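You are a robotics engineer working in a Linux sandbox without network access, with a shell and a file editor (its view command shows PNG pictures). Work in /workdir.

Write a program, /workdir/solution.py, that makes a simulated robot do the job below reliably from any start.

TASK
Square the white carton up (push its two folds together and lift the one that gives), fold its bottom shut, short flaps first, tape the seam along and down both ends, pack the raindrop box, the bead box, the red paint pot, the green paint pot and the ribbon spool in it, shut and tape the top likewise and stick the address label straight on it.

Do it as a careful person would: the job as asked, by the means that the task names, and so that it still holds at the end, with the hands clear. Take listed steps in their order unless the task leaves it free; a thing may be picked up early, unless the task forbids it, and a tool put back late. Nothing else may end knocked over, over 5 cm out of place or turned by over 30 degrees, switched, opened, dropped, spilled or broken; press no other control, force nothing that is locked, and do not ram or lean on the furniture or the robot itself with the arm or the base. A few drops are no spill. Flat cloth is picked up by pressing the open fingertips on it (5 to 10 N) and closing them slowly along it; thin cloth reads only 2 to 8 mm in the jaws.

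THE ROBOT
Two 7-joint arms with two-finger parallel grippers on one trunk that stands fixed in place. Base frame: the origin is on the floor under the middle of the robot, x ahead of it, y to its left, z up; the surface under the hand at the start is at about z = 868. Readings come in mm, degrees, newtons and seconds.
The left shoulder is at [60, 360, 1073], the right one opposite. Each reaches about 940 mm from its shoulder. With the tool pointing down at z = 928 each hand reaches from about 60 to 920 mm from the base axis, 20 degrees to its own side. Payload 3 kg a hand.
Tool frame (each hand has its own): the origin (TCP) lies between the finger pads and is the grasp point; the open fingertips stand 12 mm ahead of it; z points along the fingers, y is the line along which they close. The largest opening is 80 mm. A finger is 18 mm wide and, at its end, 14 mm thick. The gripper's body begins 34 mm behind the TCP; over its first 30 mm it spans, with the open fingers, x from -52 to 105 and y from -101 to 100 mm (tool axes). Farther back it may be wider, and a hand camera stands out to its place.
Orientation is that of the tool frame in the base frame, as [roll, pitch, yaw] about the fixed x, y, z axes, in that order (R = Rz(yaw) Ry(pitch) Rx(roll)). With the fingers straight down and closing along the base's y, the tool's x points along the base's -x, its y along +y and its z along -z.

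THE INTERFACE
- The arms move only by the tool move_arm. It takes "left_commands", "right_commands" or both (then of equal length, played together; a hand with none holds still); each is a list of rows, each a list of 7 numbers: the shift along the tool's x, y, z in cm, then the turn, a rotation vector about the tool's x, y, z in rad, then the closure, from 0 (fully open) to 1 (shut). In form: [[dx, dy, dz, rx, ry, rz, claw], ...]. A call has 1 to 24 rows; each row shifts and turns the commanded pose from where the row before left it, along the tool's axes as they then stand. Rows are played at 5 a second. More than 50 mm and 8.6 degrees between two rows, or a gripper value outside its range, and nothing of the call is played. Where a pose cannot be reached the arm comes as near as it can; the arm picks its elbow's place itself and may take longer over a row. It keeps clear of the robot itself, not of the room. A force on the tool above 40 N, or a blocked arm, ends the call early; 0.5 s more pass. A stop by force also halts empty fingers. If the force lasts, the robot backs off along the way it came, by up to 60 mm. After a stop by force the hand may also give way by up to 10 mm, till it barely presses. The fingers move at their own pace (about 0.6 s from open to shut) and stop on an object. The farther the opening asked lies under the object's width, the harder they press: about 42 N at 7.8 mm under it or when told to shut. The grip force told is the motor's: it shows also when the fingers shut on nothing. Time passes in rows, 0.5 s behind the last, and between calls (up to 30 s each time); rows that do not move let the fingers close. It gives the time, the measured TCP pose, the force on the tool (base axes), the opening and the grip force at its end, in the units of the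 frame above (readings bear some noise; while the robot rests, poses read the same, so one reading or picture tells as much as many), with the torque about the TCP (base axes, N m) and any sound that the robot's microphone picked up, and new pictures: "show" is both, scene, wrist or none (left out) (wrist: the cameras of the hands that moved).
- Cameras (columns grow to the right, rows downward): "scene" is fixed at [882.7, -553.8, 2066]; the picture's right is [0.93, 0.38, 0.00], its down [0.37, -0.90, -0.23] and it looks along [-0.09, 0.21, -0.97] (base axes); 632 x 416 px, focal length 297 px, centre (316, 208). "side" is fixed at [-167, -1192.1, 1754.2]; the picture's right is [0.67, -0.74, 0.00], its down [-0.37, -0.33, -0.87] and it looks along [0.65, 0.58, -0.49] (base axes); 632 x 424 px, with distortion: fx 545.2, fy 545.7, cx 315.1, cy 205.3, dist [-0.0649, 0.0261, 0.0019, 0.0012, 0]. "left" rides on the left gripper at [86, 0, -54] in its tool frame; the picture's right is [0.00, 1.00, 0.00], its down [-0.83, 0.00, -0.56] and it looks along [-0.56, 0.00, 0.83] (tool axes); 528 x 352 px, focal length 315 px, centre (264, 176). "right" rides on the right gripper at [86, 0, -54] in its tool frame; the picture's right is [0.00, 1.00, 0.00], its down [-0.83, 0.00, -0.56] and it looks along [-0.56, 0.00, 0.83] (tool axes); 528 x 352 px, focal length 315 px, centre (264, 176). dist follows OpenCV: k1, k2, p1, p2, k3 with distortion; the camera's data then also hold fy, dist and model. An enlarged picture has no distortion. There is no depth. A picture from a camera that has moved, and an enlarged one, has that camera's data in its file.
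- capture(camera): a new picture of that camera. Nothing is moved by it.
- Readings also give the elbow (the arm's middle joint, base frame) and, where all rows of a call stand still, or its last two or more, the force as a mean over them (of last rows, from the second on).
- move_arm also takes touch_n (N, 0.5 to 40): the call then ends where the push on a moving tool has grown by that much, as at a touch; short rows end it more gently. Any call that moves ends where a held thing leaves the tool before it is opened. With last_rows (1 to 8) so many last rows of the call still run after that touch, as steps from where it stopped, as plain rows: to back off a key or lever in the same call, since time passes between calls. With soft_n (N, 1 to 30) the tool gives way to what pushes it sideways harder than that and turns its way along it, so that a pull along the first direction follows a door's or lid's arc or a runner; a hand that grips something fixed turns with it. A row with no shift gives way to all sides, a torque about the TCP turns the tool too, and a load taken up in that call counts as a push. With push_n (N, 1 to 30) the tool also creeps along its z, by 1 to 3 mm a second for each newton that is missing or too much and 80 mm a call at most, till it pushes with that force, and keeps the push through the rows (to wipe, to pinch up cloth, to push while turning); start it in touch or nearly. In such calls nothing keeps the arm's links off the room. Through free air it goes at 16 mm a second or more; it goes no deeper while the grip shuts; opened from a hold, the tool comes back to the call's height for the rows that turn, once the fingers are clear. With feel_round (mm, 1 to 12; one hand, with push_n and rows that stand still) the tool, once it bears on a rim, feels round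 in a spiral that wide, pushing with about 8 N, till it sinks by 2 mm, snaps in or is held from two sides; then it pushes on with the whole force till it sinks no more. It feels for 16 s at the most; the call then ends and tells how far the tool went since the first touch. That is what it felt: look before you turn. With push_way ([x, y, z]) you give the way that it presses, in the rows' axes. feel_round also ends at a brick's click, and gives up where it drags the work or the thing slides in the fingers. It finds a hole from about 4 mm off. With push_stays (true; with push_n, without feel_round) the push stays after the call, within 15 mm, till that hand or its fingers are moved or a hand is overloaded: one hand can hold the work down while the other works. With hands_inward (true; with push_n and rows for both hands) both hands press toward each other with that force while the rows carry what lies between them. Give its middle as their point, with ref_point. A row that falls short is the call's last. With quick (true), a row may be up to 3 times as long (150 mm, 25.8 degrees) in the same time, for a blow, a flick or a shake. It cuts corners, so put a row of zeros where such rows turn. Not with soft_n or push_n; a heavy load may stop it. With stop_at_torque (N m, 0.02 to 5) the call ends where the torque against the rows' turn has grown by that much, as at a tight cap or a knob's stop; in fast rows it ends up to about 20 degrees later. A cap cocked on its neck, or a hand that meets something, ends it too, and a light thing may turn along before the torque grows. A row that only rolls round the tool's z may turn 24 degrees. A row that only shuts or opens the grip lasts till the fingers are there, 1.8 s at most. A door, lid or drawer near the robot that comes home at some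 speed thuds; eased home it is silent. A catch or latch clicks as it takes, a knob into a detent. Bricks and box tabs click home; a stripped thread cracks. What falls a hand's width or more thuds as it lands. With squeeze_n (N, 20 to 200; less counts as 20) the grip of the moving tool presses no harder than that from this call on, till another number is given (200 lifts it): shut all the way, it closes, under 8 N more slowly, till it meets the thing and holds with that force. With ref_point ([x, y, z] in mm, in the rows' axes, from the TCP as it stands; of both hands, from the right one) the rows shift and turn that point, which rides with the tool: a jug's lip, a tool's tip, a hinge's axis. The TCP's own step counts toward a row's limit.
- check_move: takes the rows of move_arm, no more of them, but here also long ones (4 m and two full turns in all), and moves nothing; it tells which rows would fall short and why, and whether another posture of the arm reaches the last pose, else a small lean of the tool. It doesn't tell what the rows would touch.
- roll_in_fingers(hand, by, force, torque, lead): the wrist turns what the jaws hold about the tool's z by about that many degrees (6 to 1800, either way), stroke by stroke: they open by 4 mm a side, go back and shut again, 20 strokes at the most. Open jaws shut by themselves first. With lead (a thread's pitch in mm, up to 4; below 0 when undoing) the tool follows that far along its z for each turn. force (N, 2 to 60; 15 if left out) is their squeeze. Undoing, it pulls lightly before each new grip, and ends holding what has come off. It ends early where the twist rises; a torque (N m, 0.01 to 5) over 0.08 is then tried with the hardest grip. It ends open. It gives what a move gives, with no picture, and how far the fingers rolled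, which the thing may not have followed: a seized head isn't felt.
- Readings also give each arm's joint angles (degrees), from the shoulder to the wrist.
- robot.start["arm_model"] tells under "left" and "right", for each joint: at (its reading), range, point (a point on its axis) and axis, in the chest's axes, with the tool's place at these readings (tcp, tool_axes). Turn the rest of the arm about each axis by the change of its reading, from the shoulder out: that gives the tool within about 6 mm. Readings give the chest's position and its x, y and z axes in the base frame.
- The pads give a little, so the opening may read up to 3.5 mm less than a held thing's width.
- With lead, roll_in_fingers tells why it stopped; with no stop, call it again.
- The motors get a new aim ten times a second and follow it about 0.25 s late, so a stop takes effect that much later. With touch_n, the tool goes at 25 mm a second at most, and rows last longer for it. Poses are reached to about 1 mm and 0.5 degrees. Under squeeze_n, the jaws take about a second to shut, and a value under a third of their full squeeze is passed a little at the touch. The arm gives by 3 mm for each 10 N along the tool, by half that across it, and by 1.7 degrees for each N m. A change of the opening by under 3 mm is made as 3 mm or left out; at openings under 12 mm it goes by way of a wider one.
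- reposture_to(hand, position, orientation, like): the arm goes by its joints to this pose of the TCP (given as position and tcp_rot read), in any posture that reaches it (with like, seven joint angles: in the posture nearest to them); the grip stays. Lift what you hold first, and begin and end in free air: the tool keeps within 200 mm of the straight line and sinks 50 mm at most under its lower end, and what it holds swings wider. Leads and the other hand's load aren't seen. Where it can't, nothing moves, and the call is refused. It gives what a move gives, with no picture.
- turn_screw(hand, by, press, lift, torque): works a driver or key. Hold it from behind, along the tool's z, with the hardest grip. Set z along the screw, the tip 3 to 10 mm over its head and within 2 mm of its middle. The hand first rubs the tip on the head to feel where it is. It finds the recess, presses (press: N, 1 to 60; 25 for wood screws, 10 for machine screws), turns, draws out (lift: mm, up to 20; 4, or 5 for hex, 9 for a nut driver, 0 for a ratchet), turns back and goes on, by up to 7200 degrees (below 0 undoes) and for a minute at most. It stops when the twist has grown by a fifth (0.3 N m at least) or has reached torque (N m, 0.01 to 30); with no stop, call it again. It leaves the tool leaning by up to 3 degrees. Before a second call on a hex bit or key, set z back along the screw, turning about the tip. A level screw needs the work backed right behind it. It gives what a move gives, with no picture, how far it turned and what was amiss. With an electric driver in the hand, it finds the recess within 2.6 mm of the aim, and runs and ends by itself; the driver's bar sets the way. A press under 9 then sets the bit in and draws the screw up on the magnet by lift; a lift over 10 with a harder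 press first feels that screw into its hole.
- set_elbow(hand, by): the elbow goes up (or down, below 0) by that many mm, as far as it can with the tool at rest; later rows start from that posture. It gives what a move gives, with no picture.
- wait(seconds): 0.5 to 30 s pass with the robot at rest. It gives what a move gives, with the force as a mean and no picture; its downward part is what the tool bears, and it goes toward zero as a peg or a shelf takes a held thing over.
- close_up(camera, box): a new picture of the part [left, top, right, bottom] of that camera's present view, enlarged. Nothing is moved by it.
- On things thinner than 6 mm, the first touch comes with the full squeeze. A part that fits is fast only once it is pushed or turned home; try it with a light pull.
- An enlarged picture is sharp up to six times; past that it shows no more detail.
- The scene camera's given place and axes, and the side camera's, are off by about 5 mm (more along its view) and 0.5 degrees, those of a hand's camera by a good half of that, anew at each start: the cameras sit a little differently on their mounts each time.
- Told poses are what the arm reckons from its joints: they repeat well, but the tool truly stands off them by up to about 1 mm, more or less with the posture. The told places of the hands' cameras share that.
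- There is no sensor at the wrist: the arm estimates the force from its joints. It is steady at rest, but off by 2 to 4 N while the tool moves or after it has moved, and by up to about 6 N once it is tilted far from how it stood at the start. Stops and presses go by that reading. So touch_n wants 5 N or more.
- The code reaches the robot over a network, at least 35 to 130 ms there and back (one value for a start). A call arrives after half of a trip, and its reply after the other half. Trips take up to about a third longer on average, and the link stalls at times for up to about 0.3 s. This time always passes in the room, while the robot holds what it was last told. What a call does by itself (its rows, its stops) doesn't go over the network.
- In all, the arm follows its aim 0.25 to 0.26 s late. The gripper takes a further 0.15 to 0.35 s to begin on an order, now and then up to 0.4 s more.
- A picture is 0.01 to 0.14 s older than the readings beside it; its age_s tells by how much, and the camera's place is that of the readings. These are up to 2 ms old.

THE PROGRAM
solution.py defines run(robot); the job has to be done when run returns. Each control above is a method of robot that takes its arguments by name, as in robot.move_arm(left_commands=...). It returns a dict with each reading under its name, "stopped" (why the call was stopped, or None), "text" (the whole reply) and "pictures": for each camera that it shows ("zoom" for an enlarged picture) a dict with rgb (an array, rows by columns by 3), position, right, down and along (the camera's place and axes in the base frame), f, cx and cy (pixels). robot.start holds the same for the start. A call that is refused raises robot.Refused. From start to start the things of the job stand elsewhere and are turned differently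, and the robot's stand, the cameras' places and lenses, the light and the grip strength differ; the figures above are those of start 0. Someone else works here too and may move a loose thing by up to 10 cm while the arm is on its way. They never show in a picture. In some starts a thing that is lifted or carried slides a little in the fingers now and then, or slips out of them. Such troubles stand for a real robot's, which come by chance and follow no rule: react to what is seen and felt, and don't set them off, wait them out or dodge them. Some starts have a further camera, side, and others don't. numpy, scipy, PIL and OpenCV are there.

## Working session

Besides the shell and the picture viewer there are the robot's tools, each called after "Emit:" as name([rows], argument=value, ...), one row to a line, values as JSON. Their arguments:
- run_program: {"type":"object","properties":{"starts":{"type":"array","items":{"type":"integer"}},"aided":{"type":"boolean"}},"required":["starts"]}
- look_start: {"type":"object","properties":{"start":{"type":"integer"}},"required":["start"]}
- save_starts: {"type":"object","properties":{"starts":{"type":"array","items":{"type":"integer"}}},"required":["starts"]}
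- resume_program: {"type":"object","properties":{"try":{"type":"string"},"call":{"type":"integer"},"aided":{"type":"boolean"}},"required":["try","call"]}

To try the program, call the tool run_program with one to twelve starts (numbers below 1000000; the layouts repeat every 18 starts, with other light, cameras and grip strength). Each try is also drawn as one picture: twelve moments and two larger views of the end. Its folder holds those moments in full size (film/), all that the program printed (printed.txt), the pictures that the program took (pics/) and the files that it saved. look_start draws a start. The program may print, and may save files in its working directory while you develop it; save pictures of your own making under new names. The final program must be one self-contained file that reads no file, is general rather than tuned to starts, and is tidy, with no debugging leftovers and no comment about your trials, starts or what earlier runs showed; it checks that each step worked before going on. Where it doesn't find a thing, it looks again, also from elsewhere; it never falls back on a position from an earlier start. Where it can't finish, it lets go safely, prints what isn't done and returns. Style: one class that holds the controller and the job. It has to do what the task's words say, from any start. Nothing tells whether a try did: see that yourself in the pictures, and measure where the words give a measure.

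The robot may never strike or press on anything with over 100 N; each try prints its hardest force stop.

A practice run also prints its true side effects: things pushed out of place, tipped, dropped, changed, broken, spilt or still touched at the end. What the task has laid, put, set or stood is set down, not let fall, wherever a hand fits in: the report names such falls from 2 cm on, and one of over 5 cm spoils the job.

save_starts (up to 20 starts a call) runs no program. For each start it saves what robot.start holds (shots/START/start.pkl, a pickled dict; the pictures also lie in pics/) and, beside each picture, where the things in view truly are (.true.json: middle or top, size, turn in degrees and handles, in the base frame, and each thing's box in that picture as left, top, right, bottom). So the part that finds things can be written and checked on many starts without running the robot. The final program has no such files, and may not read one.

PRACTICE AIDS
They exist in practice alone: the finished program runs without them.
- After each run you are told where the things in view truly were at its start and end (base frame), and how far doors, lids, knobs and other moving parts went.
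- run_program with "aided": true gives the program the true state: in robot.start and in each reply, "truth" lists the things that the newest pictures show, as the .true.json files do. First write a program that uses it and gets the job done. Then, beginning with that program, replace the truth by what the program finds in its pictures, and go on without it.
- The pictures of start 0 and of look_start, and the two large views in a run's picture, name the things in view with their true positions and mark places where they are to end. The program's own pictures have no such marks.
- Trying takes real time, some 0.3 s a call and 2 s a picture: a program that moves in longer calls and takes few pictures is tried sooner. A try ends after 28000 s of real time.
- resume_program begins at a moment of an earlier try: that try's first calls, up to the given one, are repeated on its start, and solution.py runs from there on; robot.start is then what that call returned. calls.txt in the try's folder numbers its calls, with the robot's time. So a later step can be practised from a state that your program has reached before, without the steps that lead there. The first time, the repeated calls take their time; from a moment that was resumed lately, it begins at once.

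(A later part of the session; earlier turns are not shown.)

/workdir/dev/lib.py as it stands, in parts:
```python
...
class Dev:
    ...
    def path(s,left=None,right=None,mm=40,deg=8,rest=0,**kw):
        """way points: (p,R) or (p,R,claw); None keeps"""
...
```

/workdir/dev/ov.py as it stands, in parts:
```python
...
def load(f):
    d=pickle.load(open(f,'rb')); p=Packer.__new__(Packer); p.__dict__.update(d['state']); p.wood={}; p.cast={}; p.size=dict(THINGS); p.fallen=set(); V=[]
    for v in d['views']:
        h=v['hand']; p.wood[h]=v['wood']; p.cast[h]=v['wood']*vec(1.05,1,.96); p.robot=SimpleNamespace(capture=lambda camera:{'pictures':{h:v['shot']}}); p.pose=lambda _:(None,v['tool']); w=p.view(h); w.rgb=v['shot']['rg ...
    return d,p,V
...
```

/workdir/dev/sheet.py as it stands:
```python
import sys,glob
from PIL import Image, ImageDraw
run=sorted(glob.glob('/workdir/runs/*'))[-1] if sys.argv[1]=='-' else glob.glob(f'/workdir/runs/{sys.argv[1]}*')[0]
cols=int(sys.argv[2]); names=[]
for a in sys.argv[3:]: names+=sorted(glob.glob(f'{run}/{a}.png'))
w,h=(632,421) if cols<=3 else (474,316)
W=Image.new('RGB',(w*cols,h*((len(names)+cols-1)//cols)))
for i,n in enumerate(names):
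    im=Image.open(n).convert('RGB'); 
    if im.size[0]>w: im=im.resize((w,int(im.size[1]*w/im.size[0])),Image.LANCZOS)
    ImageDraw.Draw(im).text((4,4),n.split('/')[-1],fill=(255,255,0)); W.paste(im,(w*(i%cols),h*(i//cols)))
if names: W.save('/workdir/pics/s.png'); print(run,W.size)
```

```bash
cd /workdir/runs/136_start13021; awk '{print}' calls.txt | sed -n 1,3p | cut -c1-250; grep -n "" calls.txt | awk -F' ' '{ if ($0 ~ /./) print }' | sed -n 470,640p | cut -c1-200; ls pics | tail -90 | tr '\n' ' '
```

```text
1 1.2 s move_arm
2 3.0 s move_arm
3 6.2 s move_arm
470:470 685.9 s move_arm
471:471 686.0 s capture
472:472 686.2 s capture
473:473 689.0 s move_arm
474:474 691.4 s move_arm
475:475 691.5 s capture
476:476 693.2 s move_arm
477:477 693.3 s capture
478:478 695.6 s move_arm
479:479 695.7 s capture
480:480 697.2 s move_arm
481:481 697.3 s capture
482:482 699.0 s move_arm
483:483 699.1 s capture
484:484 701.3 s move_arm
485:485 704.5 s move_arm
486:486 704.6 s capture
487:487 704.8 s capture
488:488 707.5 s move_arm
489:489 712.9 s move_arm
490:490 714.5 s move_arm
491:491 717.9 s move_arm
492:492 720.3 s move_arm
493:493 721.1 s move_arm
494:494 721.9 s move_arm
495:495 722.7 s move_arm
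496:496 723.5 s move_arm
497:497 724.3 s move_arm
498:498 725.1 s move_arm
499:499 727.3 s move_arm
500:500 732.7 s move_arm
501:501 734.1 s move_arm
502:502 735.6 s move_arm
503:503 737.8 s move_arm
504:504 738.8 s move_arm
505:505 740.0 s move_arm
506:506 743.2 s move_arm
507:507 744.2 s move_arm
508:508 745.4 s move_arm
509:509 748.4 s move_arm
510:510 751.6 s move_arm
511:511 751.7 s capture
512:512 751.8 s capture
513:513 754.3 s move_arm
514:514 757.6 s move_arm
515:515 759.4 s move_arm
516:516 759.5 s capture
517:517 760.4 s move_arm
518:518 763.5 s move_arm
519:519 765.3 s move_arm
520:520 766.5 s move_arm
521:521 768.9 s move_arm
522:522 771.9 s move_arm
523:523 780.1 s move_arm
524:524 780.9 s move_arm
525:525 781.8 s move_arm
526:526 782.6 s move_arm
527:527 783.4 s move_arm
528:528 784.2 s move_arm
529:529 785.0 s move_arm
530:530 785.8 s move_arm
531:531 787.4 s move_arm
532:532 789.8 s move_arm
533:533 790.8 s move_arm
534:534 790.9 s capture
535:535 794.0 s move_arm
536:536 795.8 s move_arm
537:537 795.9 s capture
538:538 798.0 s move_arm
539:539 800.3 s move_arm
540:540 802.2 s move_arm
541:541 805.2 s move_arm
542:542 806.0 s move_arm
543:543 806.8 s move_arm
544:544 807.6 s move_arm
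545:545 808.5 s move_arm
546:546 809.2 s move_arm
547:547 810.0 s move_arm
548:548 810.9 s move_arm
549:549 812.4 s move_arm
550:550 813.4 s move_arm
551:551 814.4 s move_arm
552:552 815.1 s move_arm
553:553 816.0 s move_arm
554:554 816.8 s move_arm
555:555 817.6 s move_arm
556:556 818.4 s move_arm
557:557 819.2 s move_arm
558:558 820.0 s move_arm
559:559 820.8 s move_arm
560:560 822.8 s move_arm
561:561 824.7 s move_arm
562:562 826.9 s move_arm
563:563 829.5 s move_arm
564:564 829.6 s capture
565:565 831.6 s move_arm
566:566 834.6 s move_arm
567:567 834.8 s capture
568:568 838.3 s move_arm
569:569 840.1 s move_arm
570:570 840.2 s capture
571:571 842.4 s move_arm
572:572 845.4 s move_arm
573:573 847.2 s move_arm
574:574 849.5 s move_arm
575:575 850.7 s move_arm
576:576 852.5 s move_arm
577:577 855.5 s move_arm
578:578 857.3 s move_arm
579:579 857.4 s capture
580:580 859.3 s move_arm
581:581 860.5 s move_arm
582:582 862.4 s move_arm
583:583 862.5 s capture
584:584 864.7 s move_arm
585:585 867.7 s move_arm
586:586 869.5 s move_arm
587:587 871.8 s move_arm
588:588 873.0 s move_arm
589:589 874.8 s move_arm
590:590 878.0 s move_arm
591:591 879.8 s move_arm
592:592 879.9 s capture
593:593 881.8 s move_arm
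594:594 887.2 s move_arm
595:595 889.0 s move_arm
596:596 889.1 s capture
597:597 891.2 s move_arm
598:598 894.2 s move_arm
599:599 896.0 s move_arm
600:600 898.4 s move_arm
601:601 899.6 s move_arm
602:602 901.4 s move_arm
603:603 904.4 s move_arm
604:604 906.2 s move_arm
605:605 906.3 s capture
606:606 908.2 s move_arm
607:607 913.6 s move_arm
608:608 915.5 s move_arm
609:609 915.6 s capture
610:610 917.7 s move_arm
611:611 920.8 s move_arm
612:612 922.6 s move_arm
613:613 924.9 s move_arm
614:614 926.1 s move_arm
615:615 928.0 s move_arm
616:616 931.0 s move_arm
617:617 932.8 s move_arm
618:618 932.9 s capture
619:619 934.8 s move_arm
620:620 935.8 s move_arm
621:621 935.9 s capture
622:622 939.3 s move_arm
623:623 940.3 s move_arm
624:624 940.4 s capture
625:625 945.9 s move_arm
626:626 946.9 s move_arm
627:627 946.9 s capture
628:628 948.2 s move_arm
629:629 951.6 s move_arm
630:630 953.1 s reposture_to
631:631 956.3 s move_arm
632:632 956.4 s capture
633:633 956.5 s capture
634:634 959.2 s move_arm
635:635 964.1 s move_arm
636:636 965.9 s move_arm
637:637 966.0 s capture
638:638 968.2 s move_arm
639:639 971.2 s move_arm
640:640 973.0 s move_arm
692_left.json 692_left.png 701_left.json 701_left.png 706_left.json 706_left.png 715_left.json 715_left.png 719_left.json 719_left.png 728_left.json 728_left.png 733_left.json 733_left.png 742_left.json 742_left.png 746_left.json 746_left.png 755_left.json 755_left.png 758_left.json 758_left.png 761_left.json 761_left.png 765_left.json 765_left.png 770_left.json 770_left.png 771_right.json 771_right.png 775_left.json 775_left.png 784_left.json 784_left.png 788_left.json 788_left.png 798_left.json 798_left.png 802_left.json 802_left.png 811_left.json 811_left.png 815_left.json 815_left.png 824_left.json 824_left.png 829_left.json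 829_left.png 838_left.json 838_left.png 841_left.json 841_left.png 844_left.json 844_left.png 847_left.json 847_left.png 852_left.json 852_left.png 853_right.json 853_right.png 857_left.json 857_left.png 867_left.json 867_left.png 871_left.json 871_left.png 880_left.json 880_left.png 884_left.json 884_left.png 893_left.json 893_left.png 897_left.json 897_left.png 907_left.json 907_left.png 911_left.json 911_left.png 920_left.json 920_left.png 923_left.json 923_left.png 926_left.json 926_left.png 929_left.json 929_left.png 934_left.json 934_left.png 935_right.json 935_right.png 
```

```bash
cd /workdir/dev; sed -n 1,486p head.py
```

```text
"""Makes up a flat carton, packs five things in it, tapes it shut and labels it.

Lengths are in mm, angles in degrees, forces in N, all in the robot's base frame unless
they go through `at`, which takes the standing carton's frame: origin on the bench under
its middle, x along the seam away from the robot, y to the left, z up.
"""
import contextlib
import functools
import itertools
import math
from types import SimpleNamespace

import cv2
import numpy as np
from scipy import ndimage, optimize
from scipy.spatial.transform import Rotation

X, Y, Z = np.eye(3)


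def vec(*values):
    return np.array(values, float)


def norm(v):
    return float(np.linalg.norm(v))


def turn(axis, degrees):
    return Rotation.from_rotvec(axis * math.radians(degrees)).as_matrix()


def sincos(degrees):
    return math.sin(math.radians(degrees)), math.cos(math.radians(degrees))


def wrap(degrees, period=360):
    return (degrees + period / 2) % period - period / 2


def frame(z, x):
    """Tool orientation with the fingers along z and the camera on the side of x."""
    return np.column_stack([x, np.cross(z, x), z])


def down(yaw=0):
    """Fingers straight down; at yaw 0 the camera is on the robot's side."""
    return turn(Z, yaw) @ frame(-Z, -X)


def outline(middle, yaw, x0, x1, y0, y1):
    """Corners, seen from above, of a rectangle that is given in a turned frame."""
    corners = np.array([[x0, y0], [x1, y0], [x1, y1], [x0, y1]], float)
    return corners @ turn(Z, yaw)[:2, :2].T + middle[:2]


def around(p, reach):
    return p[0] - reach, p[0] + reach, p[1] - reach, p[1] + reach


def gap(a, b):
    """Room between two rectangles; below zero where they overlap."""
    sides = np.array([a[1] - a[0], a[3] - a[0], b[1] - b[0], b[3] - b[0]])
    sides /= np.linalg.norm(sides, axis=1, keepdims=True)
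    pa, pb = a @ sides.T, b @ sides.T
    return float(np.maximum(pa.min(0) - pb.max(0), pb.min(0) - pa.max(0)).max())


def block(middle, yaw, box, z0, z1):
    """Corners of a block that stands on `outline(middle, yaw, *box)`."""
    return np.array([(*corner, z) for corner in outline(middle, yaw, *box) for z in (z0, z1)])


def drum(middle, radius, z0, z1):
    return np.array([(*(middle[:2] + radius * vec(*sincos(angle))), z)
                     for angle in range(0, 360, 18) for z in (z0, z1)])


def project(view, points):
    seen = (points - view.eye) @ view.axes.T
    return seen[..., :2] / np.maximum(seen[..., 2:], 20) * view.focus + view.centre


def sample(view, image, points):
    """The image's values at a grid of points; zero outside it."""
    where = project(view, points).astype(np.float32)
    return cv2.remap(image, where[..., 0], where[..., 1], cv2.INTER_LINEAR)


def shade(view, colour):
    """From 0 to 1, how much each pixel has that colour."""
    red, blue, light = view.red, view.blue, view.light
    margins = {
        "white": lambda: (blue - red + 0.42, 0.25 - blue + red, 0.25 - abs(red), (light + 1.2) / 3),
        "paper": lambda: (blue - red + 0.42, 0.25 - blue + red, 0.25 - abs(red), (light + 0.3) / 3),
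        "dark": lambda: (blue - red + 0.42, 0.25 - abs(red), (-0.55 - light) / 3),
        "wood": lambda: (red - 0.1, 0.45 - red, -0.15 - blue, (light + 0.9) / 3),
        "brown": lambda: (red - 0.1, 0.5 - red, -0.15 - blue, (-0.4 - light) / 2),
        "tape": lambda: (red - 0.2, -0.2 - blue),
        "blue": lambda: (blue - red - 0.45,),
        "green": lambda: (-0.1 - red, -0.15 - blue),
        "pink": lambda: (red - 0.2, blue - 0.04 * red, (light + 0.9) / 3),
        "red": lambda: (red - 0.62 + 0.25 * light, blue + 0.5 * red, 0.04 * red - blue, (light + 1.2) / 3),
        "orange": lambda: (2 * (red - np.clip(0.39 - 0.35 * light, 0.3, 0.5)), -0.65 * red - blue,
                           blue + 1.8 * red, (light + 1) / 3)}[colour]()
    return np.clip(0.5 + 8 * np.minimum.reduce(margins), 0, 1) * view.free


def cover(views, images, solids):
    """Sum and mean of the images' values under the silhouettes of convex solids."""
    total, area = 0, 1
    for view, score in zip(views, images):
        mask = np.zeros(score.shape, np.uint8)
        for solid in solids:
            cv2.fillConvexPoly(mask, cv2.convexHull((project(view, solid) * 16).astype(np.int32)), 1, shift=4)
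        mask[FINGER_ROW:] = 0
        count = cv2.countNonZero(mask)
        total, area = total + cv2.mean(score, mask)[0] * count, area + count
    return total, total / area


def share(views, colour, solids):
    """How much of the solids' silhouettes has that colour."""
    return cover(views, [shade(view, colour) for view in views], solids)[1]


def scores(views, colours):
    """From -1 to 1, how much each pixel has the colours, which are given with their weights."""
    return [np.minimum(sum(weight * shade(view, colour) for colour, weight in colours.items()), 2) - 1
            for view in views]


def fit(views, colours, shape, guesses, steps):
    """Parameters that lay the silhouettes of `shape` over the colours."""
    images = scores(views, colours)

    def misfit(params):
        return -cover(views, images, shape(params))[0]

    best = min((vec(*guess) for guess in guesses), key=misfit)
    for scale in (1, 0.5, 0.15):
        simplex = best + np.vstack([np.zeros(len(best)), np.diag(steps) * scale])
        best = optimize.minimize(misfit, best, method="Nelder-Mead", options={
            "initial_simplex": simplex, "xatol": 0.1, "fatol": 1, "maxfev": 60 * len(best), "adaptive": True}).x
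    return best


BENCH = 868.0
HANDS = ("left", "right")
SIDE = {"left": 1, "right": -1}
SHOULDER = {"left": vec(60, 360, 1073), "right": vec(60, -360, 1073)}
PARKED = [-12.0, -38.0, -4.0, 131.0, -3.0, 87.0, -16.0]     # joint angles
ELBOW_OUT = [-65.0, 15.0, 35.0, 90.0, -10.0, 77.0, -45.0]   # keeps the taping arm off the other hand
SHUT_ON_THING = 14      # opening asked for when gripping a small thing
TIP = 12                # from the TCP to the fingertips
CAMERA = vec(86, 0, -54)                # a hand's camera in its tool frame
CAMERA_PITCH = 34                       # how far it looks across the fingers
PAD_CORNER = vec(3, 39.5, 14)           # what it sees of an open finger's black pad
FINGER_ROW = 254                        # below this row the fingers are in its picture

HALF_LONG, HALF_WIDE = 118.5, 103.5     # the squared carton's outer faces from its middle
BODY = (-HALF_LONG, HALF_LONG, -HALF_WIDE, HALF_WIDE)
SHORT_HINGE, LONG_HINGE = 116.7, 101.7  # the flaps' hinges from its middle
FLAP = 100
FLAP_GRIP = 65                          # from a flap's hinge to the TCP, with the palm on its edge
TOP_UPTURNED, TOP_UPRIGHT = 192, 93.8   # height of the long flaps' hinges
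FLOOR = 7.5                             # height of the upright carton's inside
OVER_FLAPS = BENCH + 244                # what hangs in the jaws there clears the open carton
LOWEST = 32                             # any lower over it, the wrist would bear on the flaps
PINCH = 157                             # height at which the lying tube is pinched
TURN_PINCH = 70                         # and the carton, from its bottom, to turn it over
OPEN, SPLAYED, AJAR = (0, 0, 0, 0), (-17, -17, 0, 0), (47, 47)     # flap angles, long ones first
FLAT = (-146, 146, -315, 115)           # the flat carton about its front wall's middle

GUN_GRIP = vec(-33, -17, 1)             # gun's frame: x to its nose, y to its roll's side
GUN_HAND = turn(Y, 15) @ down()         # leaning to the nose keeps both carton ends in reach
GUN_ROLLER = vec(142, -48, 0)
GUN_ROLL = vec(37, 11, 0)
GUN_TOE = vec(147, -54, -29)
GUN_HANDLE = 22         # between the jaws
ON_END = HALF_LONG + 12                 # the roller's axle when it touches an end wall
ROLLING = 9             # the force on it
TAPE_END = 58           # how far the tape runs down each end
LABEL_PLACE = 51        # from the seam to the label's middle
LABEL_HEIGHT = 75       # on its feeder
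LABEL, FEEDER = (-60, 60, -46, 46), (-37, 83, -60, 60)      # both about the label's middle

COLOURS = {"raindrop box": "blue", "bead box": "orange", "red paint pot": "red",
           "green paint pot": "green", "ribbon spool": "pink"}
# name: (width, length, height, round)
THINGS = {"raindrop box": (50, 80, 32, False), "bead box": (45, 60, 35, False),
          "red paint pot": (40, 40, 45, True), "green paint pot": (40, 40, 45, True),
          "ribbon spool": (48, 48, 26, True)}
# The hand fits only into the carton's middle, so the spool rides on the raindrop box.
SPOTS = (0, -43, -90), (0, 42, 90), (25, 10, 45), (-25, 10, 135), (25, -10, -45), (-25, -10, -135)  # TCP and yaw
# name: (spot, height under the thing, grasp's turn on it, its shift along it)
PACKED = {"raindrop box": (SPOTS[0], 0, 0, 15), "bead box": (SPOTS[1], 0, 90, 13),
          "red paint pot": (SPOTS[2], 0, 0, 0), "green paint pot": (SPOTS[3], 0, 0, 0),
          "ribbon spool": (SPOTS[0], 32, 0, 0)}


def spare(hand, p, along=-Z):
    """How much farther the arm could stretch with its TCP at p and its fingers along that way."""
    wrist = p - 207 * along - SHOULDER[hand]
    ahead = float(wrist @ along)
    return 715 - math.hypot(ahead, norm(wrist - ahead * along) - 88)


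def in_reach(hand, p, along=-Z):
    """p, or a point nearer the shoulder that the hand reaches."""
    back = (SHOULDER[hand] - p) * vec(1, 1, 0)
    return next((q for q in (p + back * k for k in np.arange(0, 1, 0.01)) if spare(hand, q, along) > 8), p)


def leaning(hand, p, yaw):
    """The least turn of a hand's fingers toward its camera's side with which it reaches p, as far as that helps."""
    return max((turn(Y, lean) for lean in range(0, 40, 5)),
               key=lambda lean: min(spare(hand, p, down(yaw) @ lean @ Z), 5))


def azimuth(hand, p):
    """The direction from that hand's shoulder to p."""
    arm = p - SHOULDER[hand]
    return math.degrees(math.atan2(arm[1], arm[0]))


class Stuck(Exception):
    """A step did not work and the job cannot go on."""


class Packer:
    def __init__(self, robot):
        self.robot = robot
        self.reply = robot.start
        self.aim = {hand: self.pose(hand) for hand in HANDS}
        self.opening = {hand: self.width(hand) for hand in HANDS}
        self.heard = ""
        self.mount = {hand: np.zeros(3) for hand in HANDS}      # the cameras' offsets
        self.cast = {}          # the bench's colour in their first pictures
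        self.wood = {}          # and in their latest
        self.edge = None        # x of the bench's front edge
        self.left_end = None    # y up to which the bench is free of the brown box
        self.flat = None        # places are (point, yaw)
        self.gun = None
        self.label = None
        self.things = {}        # those still on the bench
        self.size = dict(THINGS)    # as they lie
        self.fallen = set()     # those that may lie on another side than at first
        self.squaring = None    # where the carton is squared up, taped and packed
        self.station = None
        self.packing = None
        self.carton = None
        self.top = None         # height of its long flaps' hinges
        self.flaps = OPEN       # angles of the flaps that stand up
        self.skew = 0           # how far it is out of square
        self.pinch_half = None  # from its middle to the fingertips, while it is pinched
        self.views = []         # the last pictures of it
        self.way_back = []      # for the tape gun, from where it is at work
        self.seated = None      # how wide its handle looked when it was gripped
        self.sag = 0            # how far it has turned in the jaws since

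    # ------------------------------------------------------------------ moving

    def pose(self, hand):
        angles = self.reply[hand + "_tcp_rot"]
        return (vec(*self.reply[hand + "_position"]),
                Rotation.from_euler("xyz", angles, degrees=True).as_matrix())

    def force(self, hand):
        return vec(*self.reply[hand + "_ft_force"])

    def width(self, hand):
        return self.reply[hand + "_gripper_width"]

    def joints(self, hand):
        return vec(*self.reply[hand + "_joint angles"])

    def holds(self, hand, span):
        return span - 7.5 < self.width(hand) < span + 6

    def carries(self, hand):
        return self.width(hand) > SHUT_ON_THING + 6

    def rows(self, ways, mm, deg):
        """Cuts way points (position, orientation, opening; None keeps) into rows."""
        now = {hand: (*self.aim[hand], self.opening[hand]) for hand in ways}
        rows = {hand: [] for hand in ways}
        ends = {hand: [] for hand in ways}
        for i in range(max(map(len, ways.values()))):
            legs = {}
            for hand, way in ways.items():
                asked = tuple(way[min(i, len(way) - 1)]) + (None, None)
                goal = tuple(old if new is None else new for old, new in zip(now[hand], asked))
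                twist = Rotation.from_matrix(now[hand][1].T @ goal[1]).as_rotvec()
                legs[hand] = goal, goal[0] - now[hand][0], twist
            count = max(max(math.ceil(norm(shift) / mm - 1e-6), 1,
                            math.ceil(math.degrees(norm(twist)) / deg - 1e-6))
                        for _, shift, twist in legs.values())
            for hand, (goal, shift, twist) in legs.items():
                p, R, _ = now[hand]
                for _ in range(count):
                    step = R.T @ shift / count / 10
                    rows[hand].append([*map(float, step), *map(float, twist / count),
                                       float(np.clip(1 - goal[2] / 80, 0, 1))])
                    p, R = p + shift / count, R @ Rotation.from_rotvec(twist / count).as_matrix()
                    ends[hand].append((p, R, goal[2]))
                now[hand] = goal
        return rows, ends

    def insist(self, control, **arguments):
        """Calls a control that moves nothing, again if the call is broken off."""
        for _ in range(2):
            with contextlib.suppress(self.robot.Refused):
                return control(**arguments)
        return control(**arguments)

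    def off_by(self, hand, point):
        """How far the hand is from a way point, with a degree counted as about two mm."""
        p, R = self.pose(hand)
        return norm(p - point[0]) + 80 * norm(R - point[1])

    def catch_up(self, ways):
        """After a call that was broken off: finds how far along their ways the hands got; tells that row."""
        self.reply = self.insist(self.robot.wait, seconds=0.5)
        row = int(np.sum([[self.off_by(hand, point) for point in way] for hand, way in ways.items()], axis=0).argmin())
        for hand, way in ways.items():
            self.aim[hand] = way[row][:2] if self.off_by(hand, way[row]) < 6 else self.pose(hand)
        return row

    def move(self, mm=40, deg=8, options=None, retries=2, **ways):
        """Leads one hand or both through way points; tells whether they got there."""
        rows, ends = self.rows(ways, mm, deg)
        count = len(next(iter(rows.values())))
        for first in range(0, count, 24):
            last = min(first + 24, count)
            commands = {hand + "_commands": rows[hand][first:last] for hand in ways}
            try:
                self.reply = self.robot.move_arm(**commands, **(options or {}))
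            except self.robot.Refused:
                reached = first + self.catch_up({hand: ends[hand][first:last] for hand in ways})
                if not retries:
                    raise
                return self.move(mm, deg, options, retries - 1, **{hand: ends[hand][reached:] for hand in ways})
            self.heard += self.reply.get("heard") or ""
            failed = bool(self.reply["stopped"]) or "short by" in self.reply["text"]
            for hand in ways:
                p, R, self.opening[hand] = ends[hand][last - 1]
                self.aim[hand] = p, R
            if failed:
                self.settle(*(HANDS if self.reply["stopped"] else ways))
                return False
        return True

    def must(self, mm=40, deg=8, **ways):
        if not self.move(mm, deg, **ways):
            raise Stuck(self.reply["stopped"] or "a place is out of reach")

    def attempt(self, *steps):
        """Tells whether the steps went through."""
        try:
            for step in steps:
                step()
        except (Stuck, self.robot.Refused) as trouble:
            print("Setback:", trouble)
            return False
        return True

    def shift(self, mm=40, **steps):
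        self.must(mm, **{hand: [(self.aim[hand][0] + step,)] for hand, step in steps.items()})

    def rise(self, hand, z):
        """Up to that height: straight as far as the arm reaches, then toward the shoulder."""
        p, R = self.aim[hand]
        way = [(in_reach(hand, vec(p[0], p[1], height), R[:, 2]),) for height in np.linspace(p[2], z, 4)[1:]]
        return p[2] > z - 10 or self.move(mm=25, **{hand: way})

    def descend(self, hand, p):
        """Down to p, the last part gently; tells whether the way was free."""
        if self.aim[hand][0][2] > p[2] + 70 and not self.move(mm=25, **{hand: [(p + 60 * Z,)]}):
            return False
        self.true_up(hand)
        return self.move(mm=12, options={"touch_n": 12}, **{hand: [(p,)]})

    def true_up(self, *hands):
        """In free air: forgets what the rows have added up to, which drifts, for the measured position."""
        for hand in hands:
            self.aim[hand] = self.pose(hand)[0], self.aim[hand][1]

    def settle(self, *hands):
        """Takes the measured poses as the commanded ones, as the robot does after a stop."""
        for hand in hands:
            self.aim[hand] = self.pose(hand)

    def jaws(self, hand, opening):
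        self.must(**{hand: [(None, None, opening)] * 4})

    def feel(self, hand, way, newtons, limit, step=1.5):
        """Creeps along `way` till the push has grown by `newtons`; tells how far it went."""
        before, gone = self.force(hand), 0
        while gone < limit:
            self.shift(**{hand: way * step})
            gone += step
            if (before - self.force(hand)) @ way >= newtons:
                return gone
        return None

    def heading(self, hand):
        """Yaw of a hand that points down, unwound by the wrist's last joint."""
        p, R = self.aim[hand]
        wound = azimuth(hand, p) + SIDE[hand] * self.joints(hand)[6]
        return wound + wrap(math.degrees(math.atan2(-R[0, 1], R[1, 1])) - wound)

    def unwound(self, hand, p, yaw):
        """The same yaw within the wrist's range at p, and the room left to its ends."""
        middle = azimuth(hand, p) - SIDE[hand] * 45
        return middle + wrap(yaw - middle), 164 - abs(wrap(yaw - middle))

    def swing(self, hand, p, yaw, opening=None):
        """Way points to p, with the fingers down, turning the way that the wrist can."""
        start, first = self.aim[hand][0], self.heading(hand)
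        last = self.unwound(hand, p, yaw)[0]
        parts = max(1, math.ceil(abs(last - first) / 75))
        return [(start + (p - start) * k / parts, down(first + (last - first) * k / parts), opening)
                for k in range(1, parts + 1)]

    def travel(self, hand, p, yaw, opening=None):
        """Takes a hand over p with its fingers down, high enough to pass all that is on the bench."""
        low = self.carton is None and max(p[1], self.aim[hand][0][1]) < self.left_end - 135
        z = BENCH + 125 if low else OVER_FLAPS
        if not self.rise(hand, z) and self.reply["stopped"]:
            return False
        return self.move(mm=35, **{hand: self.swing(hand, in_reach(hand, vec(p[0], p[1], z)), yaw, opening)})

    def reposture(self, hand, p, R, like):
        angles, before = Rotation.from_matrix(R).as_euler("xyz", degrees=True), self.pose(hand)
        try:
            self.reply = self.robot.reposture_to(hand=hand, position=p.tolist(), orientation=angles.tolist(), like=like)
        except self.robot.Refused:
            self.reply = self.insist(self.robot.wait, seconds=0.5)
            if self.off_by(hand, before) > 6:
                self.settle(hand)
            return
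        self.aim[hand] = p, R
        if self.reply["stopped"]:
            self.settle(*HANDS)

    def swivel(self, hand, by):
        """Swings the elbow outward while the hand stays."""
        self.reposture(hand, *self.aim[hand], (self.joints(hand) + vec(-by, 0, by, 0, 0, 0, 0)).tolist())

    def park(self, *hands):
        """Takes hands that are clear of things up and aside, into a plain posture."""
        homes = {hand: vec(380, 480 * SIDE[hand], 1230) for hand in hands}
        homes = {hand: home for hand, home in homes.items() if norm(self.aim[hand][0] - home) > 5}
        for hand in homes:
            self.rise(hand, 1160)
        if homes:
            self.move(mm=48, **{hand: self.swing(hand, home, 0) for hand, home in homes.items()})
        for hand, home in homes.items():
            if np.abs(self.joints(hand) - PARKED).max() > 15:
                self.reposture(hand, home, down(), PARKED)
                continue
            (p, R), (aimed_p, aimed_R) = self.pose(hand), self.aim[hand]
            if norm(p - aimed_p) > 2.5 or norm(R - aimed_R) > 0.012:
                self.settle(hand)

    def withdraw(self):
        """After a setback: sets down what is pinched between the hands, draws them back and parks them."""
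        if self.pinch_half:
            sink = self.aim["left"][0][2] - BENCH - TURN_PINCH
            self.move(mm=10, options={"touch_n": 6}, **{hand: [(self.aim[hand][0] - sink * Z,)] for hand in HANDS})
            self.pinch_half = None
        for hand in HANDS:
            p, R = self.aim[hand]
            self.move(mm=15, **{hand: [(None, None, max(self.opening[hand], 20))] * 3 + [(p - 60 * R[:, 2],)]})
        self.park(*HANDS)

    def at(self, x, y, z, R=None, opening=None, back=0):
        """Way point in the carton's frame, z from the long flaps' hinges."""
        middle, yaw = self.carton
        M = turn(Z, yaw)
        p = vec(middle[0], middle[1], BENCH + self.top) + M @ vec(x, y, z)
        if R is None:
            return p
        return p - back * (M @ R)[:, 2], M @ R, opening
```

```bash
cd /workdir/runs/136_start13021; python3 - <<'E'
import json,glob,os,numpy as np
for f in sorted(glob.glob('pics/*_left.json'),key=lambda f:int(os.path.basename(f).split('_')[0])):
    n=int(os.path.basename(f).split('_')[0])
    if 640<n<800:
        d=json.load(open(f)); 
        print(n,np.round(d['position']),np.round(d['along'],2),{k:v for k,v in d.items() if 'time' in k})
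E
cd /workdir/dev; ls /workdir/runs/136_start13021/pics | grep png | awk -F_ '$1>630 && $1<780' | tr '\n' ' '
```

```text
645 [ 654.  180. 1034.] [ 0.05 -0.56 -0.83] {}
650 [ 753.  -17. 1034.] [-0.06  0.56 -0.83] {}
659 [ 655.  182. 1035.] [ 0.04 -0.56 -0.83] {}
663 [ 753.  -18. 1034.] [-0.06  0.56 -0.83] {}
672 [ 653.  181. 1034.] [ 0.05 -0.56 -0.83] {}
676 [ 653.  182. 1166.] [ 0.05 -0.56 -0.83] {}
679 [ 669. -120. 1166.] [-0.57  0.03 -0.82] {}
682 [ 497. -110. 1166.] [ 0.56 -0.03 -0.83] {}
687 [ 367.  142. 1300.] [ 0.49 -0.59 -0.64] {}
692 [ 754.  -18. 1033.] [-0.06  0.56 -0.83] {}
701 [ 654.  182. 1033.] [ 0.05 -0.56 -0.83] {}
706 [ 754.  -17. 1034.] [-0.06  0.56 -0.83] {}
715 [ 654.  182. 1034.] [ 0.04 -0.56 -0.83] {}
719 [ 752.  -18. 1034.] [-0.05  0.56 -0.83] {}
728 [ 654.  182. 1033.] [ 0.04 -0.56 -0.82] {}
733 [ 751.  -17. 1034.] [-0.05  0.56 -0.83] {}
742 [ 654.  182. 1034.] [ 0.04 -0.56 -0.83] {}
746 [ 734.  180. 1034.] [ 0.05 -0.56 -0.83] {}
755 [ 652.  180. 1034.] [ 0.05 -0.56 -0.83] {}
758 [ 653.  179. 1166.] [ 0.05 -0.56 -0.83] {}
761 [ 669. -121. 1166.] [-0.56  0.03 -0.82] {}
765 [ 497. -111. 1166.] [ 0.56 -0.03 -0.83] {}
770 [ 367.  140. 1300.] [ 0.49 -0.59 -0.64] {}
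775 [ 734.  181. 1035.] [ 0.06 -0.56 -0.83] {}
784 [ 654.  180. 1034.] [ 0.04 -0.56 -0.83] {}
788 [ 752.  -19. 1034.] [-0.05  0.56 -0.83] {}
798 [ 654.  182. 1035.] [ 0.04 -0.56 -0.83] {}
632_left.png 636_left.png 645_left.png 650_left.png 659_left.png 663_left.png 672_left.png 676_left.png 679_left.png 682_left.png 687_left.png 688_right.png 692_left.png 701_left.png 706_left.png 715_left.png 719_left.png 728_left.png 733_left.png 742_left.png 746_left.png 755_left.png 758_left.png 761_left.png 765_left.png 770_left.png 771_right.png 775_left.png 
```

```bash
cd /workdir/dev; cat see.py | sed -n 120,338p; sed -n 95,165p job2.py
```

```text
                       [(x, y, yaw) for yaw in range(-90, 91, 4)], (8, 8, 3)))
        return (vec(p[0], p[1], BENCH + 29), p[2]) if share(views, "red", self.gun_shape(p)) > 0.7 else None

    def see_label(self, views):
        """The white sheet on the dark feeder."""
        x, y = self.peak(views, ["dark"], 45, 150, (self.edge + 150, self.edge + 500, -300, 350))
        z = BENCH + LABEL_HEIGHT
        rough = fit(views, {"dark": 2, "white": 1}, lambda p: [block(p, p[2], FEEDER, BENCH, z)],
                    [(x + dx, y + dy, yaw) for dx in range(-60, 61, 20) for dy in (-30, 0, 30) for yaw in (-30, 0, 30)],
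                    (15, 15, 10))
        p = fit(views, {"paper": 2}, self.label_shape,
                [(rough[0], rough[1], wrap(rough[2] + by, 90)) for by in range(-30, 31, 10)], (10, 10, 6))
        found = share(views, "paper", self.label_shape(p)) > 0.65 and norm(rough[:2] - p[:2]) < 45
        return (vec(p[0], p[1], z), p[2]) if found else None

    def thing_shape(self, name, size, p):
        """An upright pot shows its colour on the lid alone."""
        width, length, height, is_round = size
        if is_round:
            lid = "pot" in name and name not in self.fallen
            return [drum(p, width / 2, BENCH + (height - 10 if lid else 0), BENCH + height)]
        if THINGS[name][3]:
            lying = drum(0 * Z, width / 2, -length / 2, length / 2) @ (turn(Z, p[2]) @ turn(Y, 90)).T
            return [lying + (p[0], p[1], BENCH + height / 2)]
        return [block(p, p[2], (-length / 2, length / 2, -width / 2, width / 2), BENCH, BENCH + height)]

    def see_thing(self, name, views, region):
        """By its colour, with little weight on its white parts; notes on which side a fallen one lies."""
        width, length, height, is_round = THINGS[name]
        sizes, colours = [THINGS[name]], {COLOURS[name]: 2, "white": 1.1}
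        if name in self.fallen:
            colours["white"] = 1.6
            sizes += [(width, height, width, False)] if is_round else [
                (height, length, width, False), (height, width, length, False)]
        x, y = self.peak(views, [COLOURS[name], "white"], height - 8, length, region)
        fits = []
        for size in sizes:
            shape, count = functools.partial(self.thing_shape, name, size), 2 if size[3] else 3
            guesses = [(x + dx, y + dy, yaw)[:count] for dx in (-10, 0, 10) for dy in (-10, 0, 10)
                       for yaw in ([0] if size[3] else range(-90, 90, 20))]
            p = fit(views, colours, shape, guesses, (5, 5, 10)[:count])
            if not size[3]:
                corners = outline(p, p[2], *around((0, 0), (size[1] - size[0]) / 2))
                p = fit(views, colours, shape, [p, *((*corner, p[2] + 90) for corner in corners)], (5, 5, 10))
            likely = 1.15 if size == self.size[name] else 1
            fits.append((likely * cover(views, scores(views, colours), shape(p))[0], size, (*p, 0)))
        _, size, p = max(fits)
        if share(views, COLOURS[name], self.thing_shape(name, size, p)) < (0.15 if name in self.fallen else 0.25):
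            return None
        self.size[name] = size
        return vec(p[0], p[1], BENCH), p[2]

    def near_carton(self):
        """Guesses at its x, y and yaw."""
        (x, y, _), yaw = self.carton
        return [(x + dx, y + dy, yaw + by) for dx in range(-80, 81, 40) for dy in range(-80, 81, 40)
                for by in (-15, 0, 15)]

    def see_carton(self, views):
        """Near where it was: its place, its skew and the angles of its flaps."""
        muted, guesses = self.floor_muted(views), [(*guess, 0) for guess in self.near_carton()]
        p = fit(muted, {"white": 2}, lambda p: self.carton_shape([*p, *self.flaps]), guesses, (15, 15, 6, 6))
        p = vec(*p, *self.flaps)
        if self.flaps == AJAR:
            guesses = [(*p[:4], *pair) for pair in itertools.product((-15, 47, 88), repeat=2)]
            p = fit(muted, {"white": 2}, self.carton_shape, guesses, (4, 4, 2, 2, 6, 6))
        self.views = views
        found = share(views, "white", self.carton_shape(p)) > 0.7 and abs(p[3]) < 45
        return ((vec(p[0], p[1], BENCH), p[2]), p[3], p[4:]) if found else None

    def see_tipped(self, views):
        """The open carton's place, and by how many degrees it is tipped away from the robot: its tape tells."""
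        def solid(half, height, p):
            return [block(p, p[2], (-half, half, -HALF_WIDE, HALF_WIDE), BENCH, BENCH + height)]

        muted, fits = self.floor_muted(views), []
        for size in ((HALF_LONG, TOP_UPTURNED), (TOP_UPTURNED / 2, 2 * HALF_LONG)):
            p = fit(muted, {"white": 2}, functools.partial(solid, *size), self.near_carton(), (15, 15, 6))
            fits.append((cover(muted, scores(muted, {"white": 2}), solid(*size, p))[0], size, tuple(p)))
        _, (half, height), p = max(fits)
        near, far = (share(views, "tape", [block(p, p[2], (end * (half - 40), end * (half - 12), -10, 10),
                                                 BENCH + height, BENCH + height)]) > 0.5 for end in (-1, 1))
        lying = height > TOP_UPTURNED
        if share(views, "white", solid(half, height, p)) < 0.7 or lying == (near == far):
            return None
        return (vec(p[0], p[1], BENCH), p[2]), (90 if near else 270) if lying else 180 * near

    def stayed(self, place, shape, colour, *hands):
        """Whether a thing still lies under the hands that are about to take it."""
        views, before = [self.view(hand) for hand in hands], vec(*place[0][:2], place[1])
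        p = fit(self.floor_muted(views), {colour: 2}, shape, [before], (8, 8, 3))
        return share(views, colour, shape(p)) > 0.6 and (abs(p - before) < (16, 12, 5)).all()

    def handle_width(self):
        """Of the tape gun in the right hand, in pixels, along the upper rows of that hand's picture."""
        view = self.view("right")
        red = ndimage.binary_closing((view.red + view.blue)[:30] > 0.25, np.ones((1, 9)))
        middle = round(view.centre[0])
        widths = red[:, middle:].cumprod(axis=1).sum(axis=1) + red[:, middle - 1::-1].cumprod(axis=1).sum(axis=1)
        return max(float(np.median(widths)), 1)

    def patch(self, xs, ys, zs):
        """A block in the carton's frame."""
        return [np.array([self.at(*corner) for corner in itertools.product(xs, ys, zs)])]

    def tape_shows(self):
        """All along the seam, on the near end, which the right hand's camera faces, and on the far one."""
        def on_end(end, views):
            return share(views, "tape", self.patch((end * HALF_LONG,), (-10, 10), (-42, -4))) > 0.7

        pieces = [self.patch((x, x + 50), (-10, 10), (2,)) for x in (-100, -50, 0, 50)]
        if not (all(share(self.views, "tape", piece) > 0.7 for piece in pieces) and on_end(-1, self.views[1:])):
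            return False
        behind = self.look(self.at(HALF_LONG + 50, 0, -25), 12, 175, right=self.carton[1] + 180)
        self.park("right")
        return on_end(1, behind)

    def label_shows(self):
        """Its print makes the flap's light uneven."""
        grid = np.array([[self.at(x, LABEL_PLACE + y, 2) for x in range(-50, 51, 2)] for y in range(-20, 40, 2)])
        return any(sample(view, view.light, grid).std() > 0.04 for view in self.views)

    def lies_inside(self, name):
        """Looks down into the open carton for a thing's colour, from where the hand is and then from all sides."""
        inside = self.patch((-110, 110), (-95, 95), (-self.top, -40))
        for yaw in (None, 90, -90):
            if yaw:
                self.travel("left", self.carton[0], self.carton[1] + yaw, 80)
            self.move(left=[(None,)] * 2)
            view = self.view("left")
            if cover([view], [shade(view, COLOURS[name])], inside)[0] > 150:
                return True
        return False

    # ----------------------------------------------------------------- looking

    def look(self, target, pitch, distance, **azimuths):
        """Views of a point by the named hands, looking along their azimuths, `pitch` off the vertical."""
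        ways = {}
        for hand, way in azimuths.items():
            M, (s, c) = turn(Z, way), sincos(pitch)
            R = M @ turn(Y, CAMERA_PITCH - pitch - 8) @ down()
            p = (target[hand] if isinstance(target, dict) else target) - distance * M @ vec(s, 0, -c) - R @ CAMERA
            ways[hand] = self.swing(hand, p, way, 80)[:-1] + [(p, R, 80)] * 3
        self.move(**ways)
        return [self.view(hand) for hand in azimuths]

    def search(self, what, see, target, pitch, distance, **azimuths):
        """Looks at where a thing was, then from farther off and from other sides."""
        both = HANDS if len(azimuths) > 1 else ()
        for farther, aside in ((0, 0), (120, 0), (120, 20), (120, -20)):
            self.park(*both)
            views = self.look(target, pitch, distance + farther,
                              **{hand: way + aside for hand, way in azimuths.items()})
            self.park(*both)
            found = see(views)
            if found:
                return found
        raise Stuck(f"could not find the {what}")

    def survey(self):
        """Finds the bench's edge and everything on it, and where the cameras sit on the hands."""
        self.park(*HANDS)
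        views = []
        for aside in (0, 170, -170):
            for x, y, pitch, distance, way in ((500, 0, 24, 480, 0), (700, 0, 44, 590, 0), (560, 130, 24, 500, 20)):
                targets = {"left": vec(x, 60 + y + aside, BENCH), "right": vec(x, -480 + y + aside, BENCH)}
                views += self.look(targets, pitch, distance, left=way, right=way)
            for hand in HANDS:
                own = [view for view in views if view.hand == hand]
                offset = self.mount_offset(hand, own)
                self.mount[hand] = self.mount[hand] + offset
                for view in own:
                    view.eye += view.tool @ offset
            self.edge = self.see_edge(views)
            self.left_end = self.see_left_end(views)
            self.flat, self.gun, self.label = self.see_flat(views), self.see_gun(views), self.see_label(views)
            region = (self.edge, self.edge + 450, -330, self.left_end)
            self.things = {name: self.see_thing(name, views, region) for name in THINGS}
            places = {"carton": self.flat, "tape gun": self.gun, "label": self.label, **self.things}
            missing = [name for name, place in places.items() if place is None]
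            if not missing:
                return
        raise Stuck("could not find the " + ", the ".join(missing))

    def find_flat(self):
        middle = self.flat[0] + turn(Z, self.flat[1]) @ vec(0, -100, 0)
        self.flat = self.search("flat carton", self.see_flat, middle, 34, 480, left=-50, right=45)

    def find_carton(self):
        """Tells the angles of its flaps."""
        for _ in range(3):
            before = self.carton[0]
            self.carton, self.skew, angles = self.search(
                "carton", self.see_carton, before + 60 * Z, 42, 500, left=-50, right=50)
            if norm(self.carton[0] - before) < 40:
                break
        return angles

    def find_gun(self):
        for _ in range(3):
            before, yaw = self.gun
            self.gun = self.search("tape gun", self.see_gun, before - turn(Z, yaw) @ X * 30, 22, 310, right=yaw)
            if norm(self.gun[0] - before) < 25:
                return

    def find_label(self):
        self.label = self.search("label", self.see_label, self.label[0], 42, 340, left=azimuth("left", self.label[0]))

    def find_thing(self, name, hand):
        """Looks where it was, then along the bench."""
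        self.park(*(other for other in HANDS if other != hand))
        self.rise(hand, BENCH + 125 if self.carton is None else OVER_FLAPS)
        for middle in [self.things[name][0]] + [vec(self.edge + 180, y, BENCH) for y in (200, -100)]:
            with contextlib.suppress(Stuck):
                self.things[name] = self.search(name, lambda views: self.see_thing(name, views, around(middle, 220)),
                                                middle, 30, 420, **{hand: azimuth(hand, middle)})
                return
        raise Stuck(f"could not find the {name}")
                return
        if lowered(min(over, key=over.get)) + FLOOR + self.size[name][2] < self.top - 6:
            self.jaws("left", min(self.width("left") + 12, 80))
        else:
            self.travel("left", lay, lay_yaw)
            self.set_down("left", lay)

    def push_back(self, height):
        """Pushes the bead box to the long wall, which makes room for the pots."""
        opening, z = self.opening["left"], FLOOR + height + 2 - self.top
        self.must(mm=8, left=[(self.at(0, 18, z),)] + [(None, None, 0)] * 4
                  + [(self.at(0, 42, z),), (self.at(0, 38, z),)] + [(None, None, opening)] * 4)

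    def pack(self, name):
        for _ in range(4):
            self.attempt(lambda: self.put_in(name))
            self.rise("left", OVER_FLAPS)
            if self.lies_inside(name):
                del self.things[name]
                return
            self.place_carton(self.packing, OPEN)
        raise Stuck(f"could not get the {name} into the carton")

    # --------------------------------------------------------------- labelling

    def clear_feeder(self):
        """Slides the shut carton out of the low way that the hand takes to the label."""
        lane = outline(*self.label, -245, 0, -30, 30), outline(*self.label, -165, 0, -60, 115)
        others = self.feeder_outline(), outline(*self.gun, -155, 160, -65, 65)

        def body(p):
            return outline(p, self.carton[1], *BODY)

        def worth(step):
            start, goal = self.carton[0], self.carton[0] + step
            return min(min(gap(body(goal), part) for part in lane) - 12,
                       min(gap(body(start + k * step), other) for k in (0.3, 0.6, 1) for other in others) - 12,
                       goal[0] - self.edge - 100, self.left_end - goal[1] - 230,
                       spare("left", goal + vec(48, LABEL_PLACE, 160)) - 8, 0) - norm(step) / 50

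        for _ in range(3):
            middle, yaw = self.carton
            if min(gap(body(middle), part) for part in lane) > 0:
                return
            step = max((vec(x, y, 0) for x in range(-100, 61, 10) for y in range(-150, 401, 10)), key=worth)
            top = middle + (self.top + 2) * Z
            self.drag("left", top, yaw, top + step, yaw, 80)
            self.carton = middle + step, yaw
            self.find_carton()

    def peel_label(self):
        """Pinches the label's overhanging end and draws it off the feeder."""
        for _ in range(3):
            self.find_label()
            middle, yaw = self.label
            M = turn(Z, yaw)

            def at(x, z, opening=None, slope=38):
                return middle + M @ vec(x - 60, 0, z), M @ frame(turn(Y, slope) @ X, Y), opening

            self.travel("left", at(-90, 170)[0], yaw - 90, 40)
            self.must(left=[at(-80, 120, slope=60), at(-50, 40), (None,)])
            self.true_up("left")
            self.must(mm=6, left=[at(-20, 2), at(4, 4), at(8, 19, 30), at(11, 24, 14)] + [(None, None, 0)] * 5)
            self.must(mm=8, left=[at(16, 42), at(26, 70), at(30, 100), at(10, 140)])
            self.must(left=[at(-70, 170)] * 3)
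            if share([self.view("left")], "paper", self.label_shape((middle[0], middle[1], yaw))) < 0.3:
                return
            self.must(left=[at(-90, 170, 40, slope=60)])
        raise Stuck("could not peel the label off")
```

```bash
cd /workdir/dev; ls /workdir/runs/136_start13021/pics | grep png | awk -F_ '$1>560 && $1<640' | tr '\n' ' '; python3 - <<'E'
import json,glob,os,numpy as np
for f in sorted(glob.glob('/workdir/runs/136_start13021/pics/*_left.json'),key=lambda f:int(os.path.basename(f).split('_')[0])):
    n=int(os.path.basename(f).split('_')[0])
    if 560<n<646:
        d=json.load(open(f)); 
        print(n,np.round(d['position']),np.round(d['along'],2))
E
cat v14.py; cat v24.py; sed -n 60,96p job2.py
```

```text
562_left.png 563_right.png 567_left.png 585_left.png 589_left.png 616_left.png 619_left.png 623_left.png 632_left.png 636_left.png 562 [ 372.  141. 1300.] [ 0.49 -0.59 -0.64]
567 [ 520.  343. 1036.] [-0.   -0.56 -0.83]
585 [ 538. -112. 1166.] [ 0.56 -0.03 -0.83]
589 [ 722.  271. 1036.] [ 0.   -0.56 -0.83]
616 [ 719.  300. 1035.] [ 0.01 -0.56 -0.83]
619 [ 516.  250. 1232.] [ 0.6  -0.14 -0.79]
623 [ 748.  -17. 1034.] [-0.02  0.57 -0.82]
632 [ 652.  182. 1035.] [ 0.05 -0.56 -0.83]
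636 [ 733.  180. 1035.] [ 0.05 -0.56 -0.83]
645 [ 654.  180. 1034.] [ 0.05 -0.56 -0.83]
# replay of pictures of an unaided run
import sys, json, glob
from off import *
def views_of(run, s):
    out={}
    for f in sorted(glob.glob(f'/workdir/runs/{run}/pics/*_[lr]*.json')):
        n=f.split('/')[-1][:-5]; hand=n.split('_')[1]
        shot=json.load(open(f)); shot['rgb']=np.array(Image.open(f[:-5]+'.png').convert('RGB'))
        A=np.array([shot['right'],shot['down'],shot['along']])
        T=np.array([[0,1,0],[-0.829,0,-0.559],[-0.559,0,0.829]])
        tool=A.T@T
        out[n]=(hand,shot,tool)
    return out
def mk(s,hand,shot,tool):
    s.robot=SimpleNamespace(capture=lambda camera:{"pictures":{camera:shot}},Refused=KeyError); s.pose=lambda h:(None,tool)
    w=s.view(hand); w.rgb=shot['rgb']; return w
def start(run):
    s=Packer.__new__(Packer); s.size=dict(THINGS); s.fallen=set(); s.wood={}; s.cast={}; s.mount={h:np.zeros(3) for h in HANDS}
    P=views_of(run,s); names=sorted((n for n in P if not n.startswith('000')),key=lambda n:int(n.split('_')[0]))
    V=[mk(s,*P[n]) for n in names[:6]]
    for hand in HANDS:
        own=[v for v in V if v.hand==hand]; off=s.mount_offset(hand,own); s.mount[hand]=off
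        for v in own: v.eye+=v.tool@off
    s.edge=s.see_edge(V); s.left_end=s.see_left_end(V)
    return s,P,names,V
def draw(v,solids,colour):
    a=v.rgb.copy(); b=(np.dstack([shade(v,colour)]*3)*255).astype(np.uint8)
    for im in (a,b):
        for solid in solids: cv2.polylines(im,[cv2.convexHull(project(v,solid).astype(np.int32))],True,(255,0,0),1)
    return np.vstack([a,b])
if __name__=='__main__':
    s,P,names,V=start(sys.argv[1])
    print(s.edge,s.mount); s.flat, s.gun, s.label = s.see_flat(V), s.see_gun(V), s.see_label(V); s.choose_places(); print(s.flat,s.squaring)
    ims=[]
    for a,b in zip(names,names[1:]):
        if int(a[:3])>100 and a.endswith('left') and b.endswith('right'):
            W=[mk(s,*P[a]),mk(s,*P[b])]; f=s.see_flat(W); print(a,f, s.wood)
            ims.append(np.hstack([draw(w,s.flat_shape((*f[0][:2],f[1])),'white') for w in W]))
    Image.fromarray(np.hstack(ims[1:3])).save('/workdir/pics/s.png')
from v14 import *
s,P,names,V=start('133_start11032')
s.flat, s.gun, s.label = s.see_flat(V), s.see_gun(V), s.see_label(V); s.choose_places()
print(s.edge,s.station)
s.carton=s.station; s.top=TOP_UPRIGHT; s.flaps=AJAR
for a,b in (('829_left','830_right'),('948_left','949_right')):
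    print(s.see_carton([mk(s,*P[a]),mk(s,*P[b])]))
for n in ('859','863','865','867','881','976','979','981','983','995'):
    s.view=lambda hand,v=Packer.view: v(s,hand)
    hand,shot,tool=P[n+'_right']; s.robot=SimpleNamespace(capture=lambda camera:{'pictures':{camera:shot}},Refused=KeyError); s.pose=lambda h:(None,tool)
    print(n,s.handle_width())
        place, tipped = self.carton, 180
        for _ in range(5):
            if not self.attempt(functools.partial(self.roll_on, tipped, place)):
                self.withdraw()
            self.carton, tipped = self.search("carton", self.see_tipped, place[0] + 70 * Z, 42, 500, left=-50, right=50)
            if not tipped:
                self.top, self.flaps = TOP_UPRIGHT, OPEN
                return
        raise Stuck("could not turn the carton over")

    def put_in(self, name):
        """Takes a thing to its spot in the carton, or to another if that is taken; else back to where it lay."""
        own, under = PACKED[name][:2]
        _, lay, lay_yaw, _ = self.take(name, ("left",), packing=True)
        height = max(lay[2] - BENCH, LOWEST)
        above = lay[2] - BENCH + under - height + 14

        def lowered(spot):
            """Tells how far over the floor the thing stays."""
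            p = self.at(*spot[:2], FLOOR + height - self.top)
            if self.travel("left", p, self.carton[1] + spot[2]) and self.carries("left"):
                self.move(options={"touch_n": 12}, left=[(p + above * Z,)])
            if not self.carries("left"):
                self.fallen.add(name)
                self.things[name] = vec(*self.aim["left"][0][:2], BENCH), 0
                raise Stuck(f"the {name} slipped out")
            return self.aim["left"][0][2] - p[2]

        over = {}
        for spot in (own, (1.1 * own[0], own[1] + 3, own[2]), *(other for other in SPOTS if other != own)):
            over[spot] = lowered(spot)
            if over[spot] < above + 1:
                self.set_down("left", self.aim["left"][0] - above * Z, above)
                if spot == own and name == "bead box" and self.size[name] == THINGS[name]:
                    self.push_back(height)
                return
        if lowered(min(over, key=over.get)) + FLOOR + self.size[name][2] < self.top - 6:
```

```bash
cd /workdir/dev; python3 sheet.py 136_start13021 3 'pics/567_left' 'pics/589_left' 'pics/616_left' 'pics/619_left' 'pics/623_left' 'pics/632_left' 'pics/636_left' 'pics/645_left' 'pics/676_left'
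```

```text
/workdir/runs/136_start13021 (1896, 1263)
```

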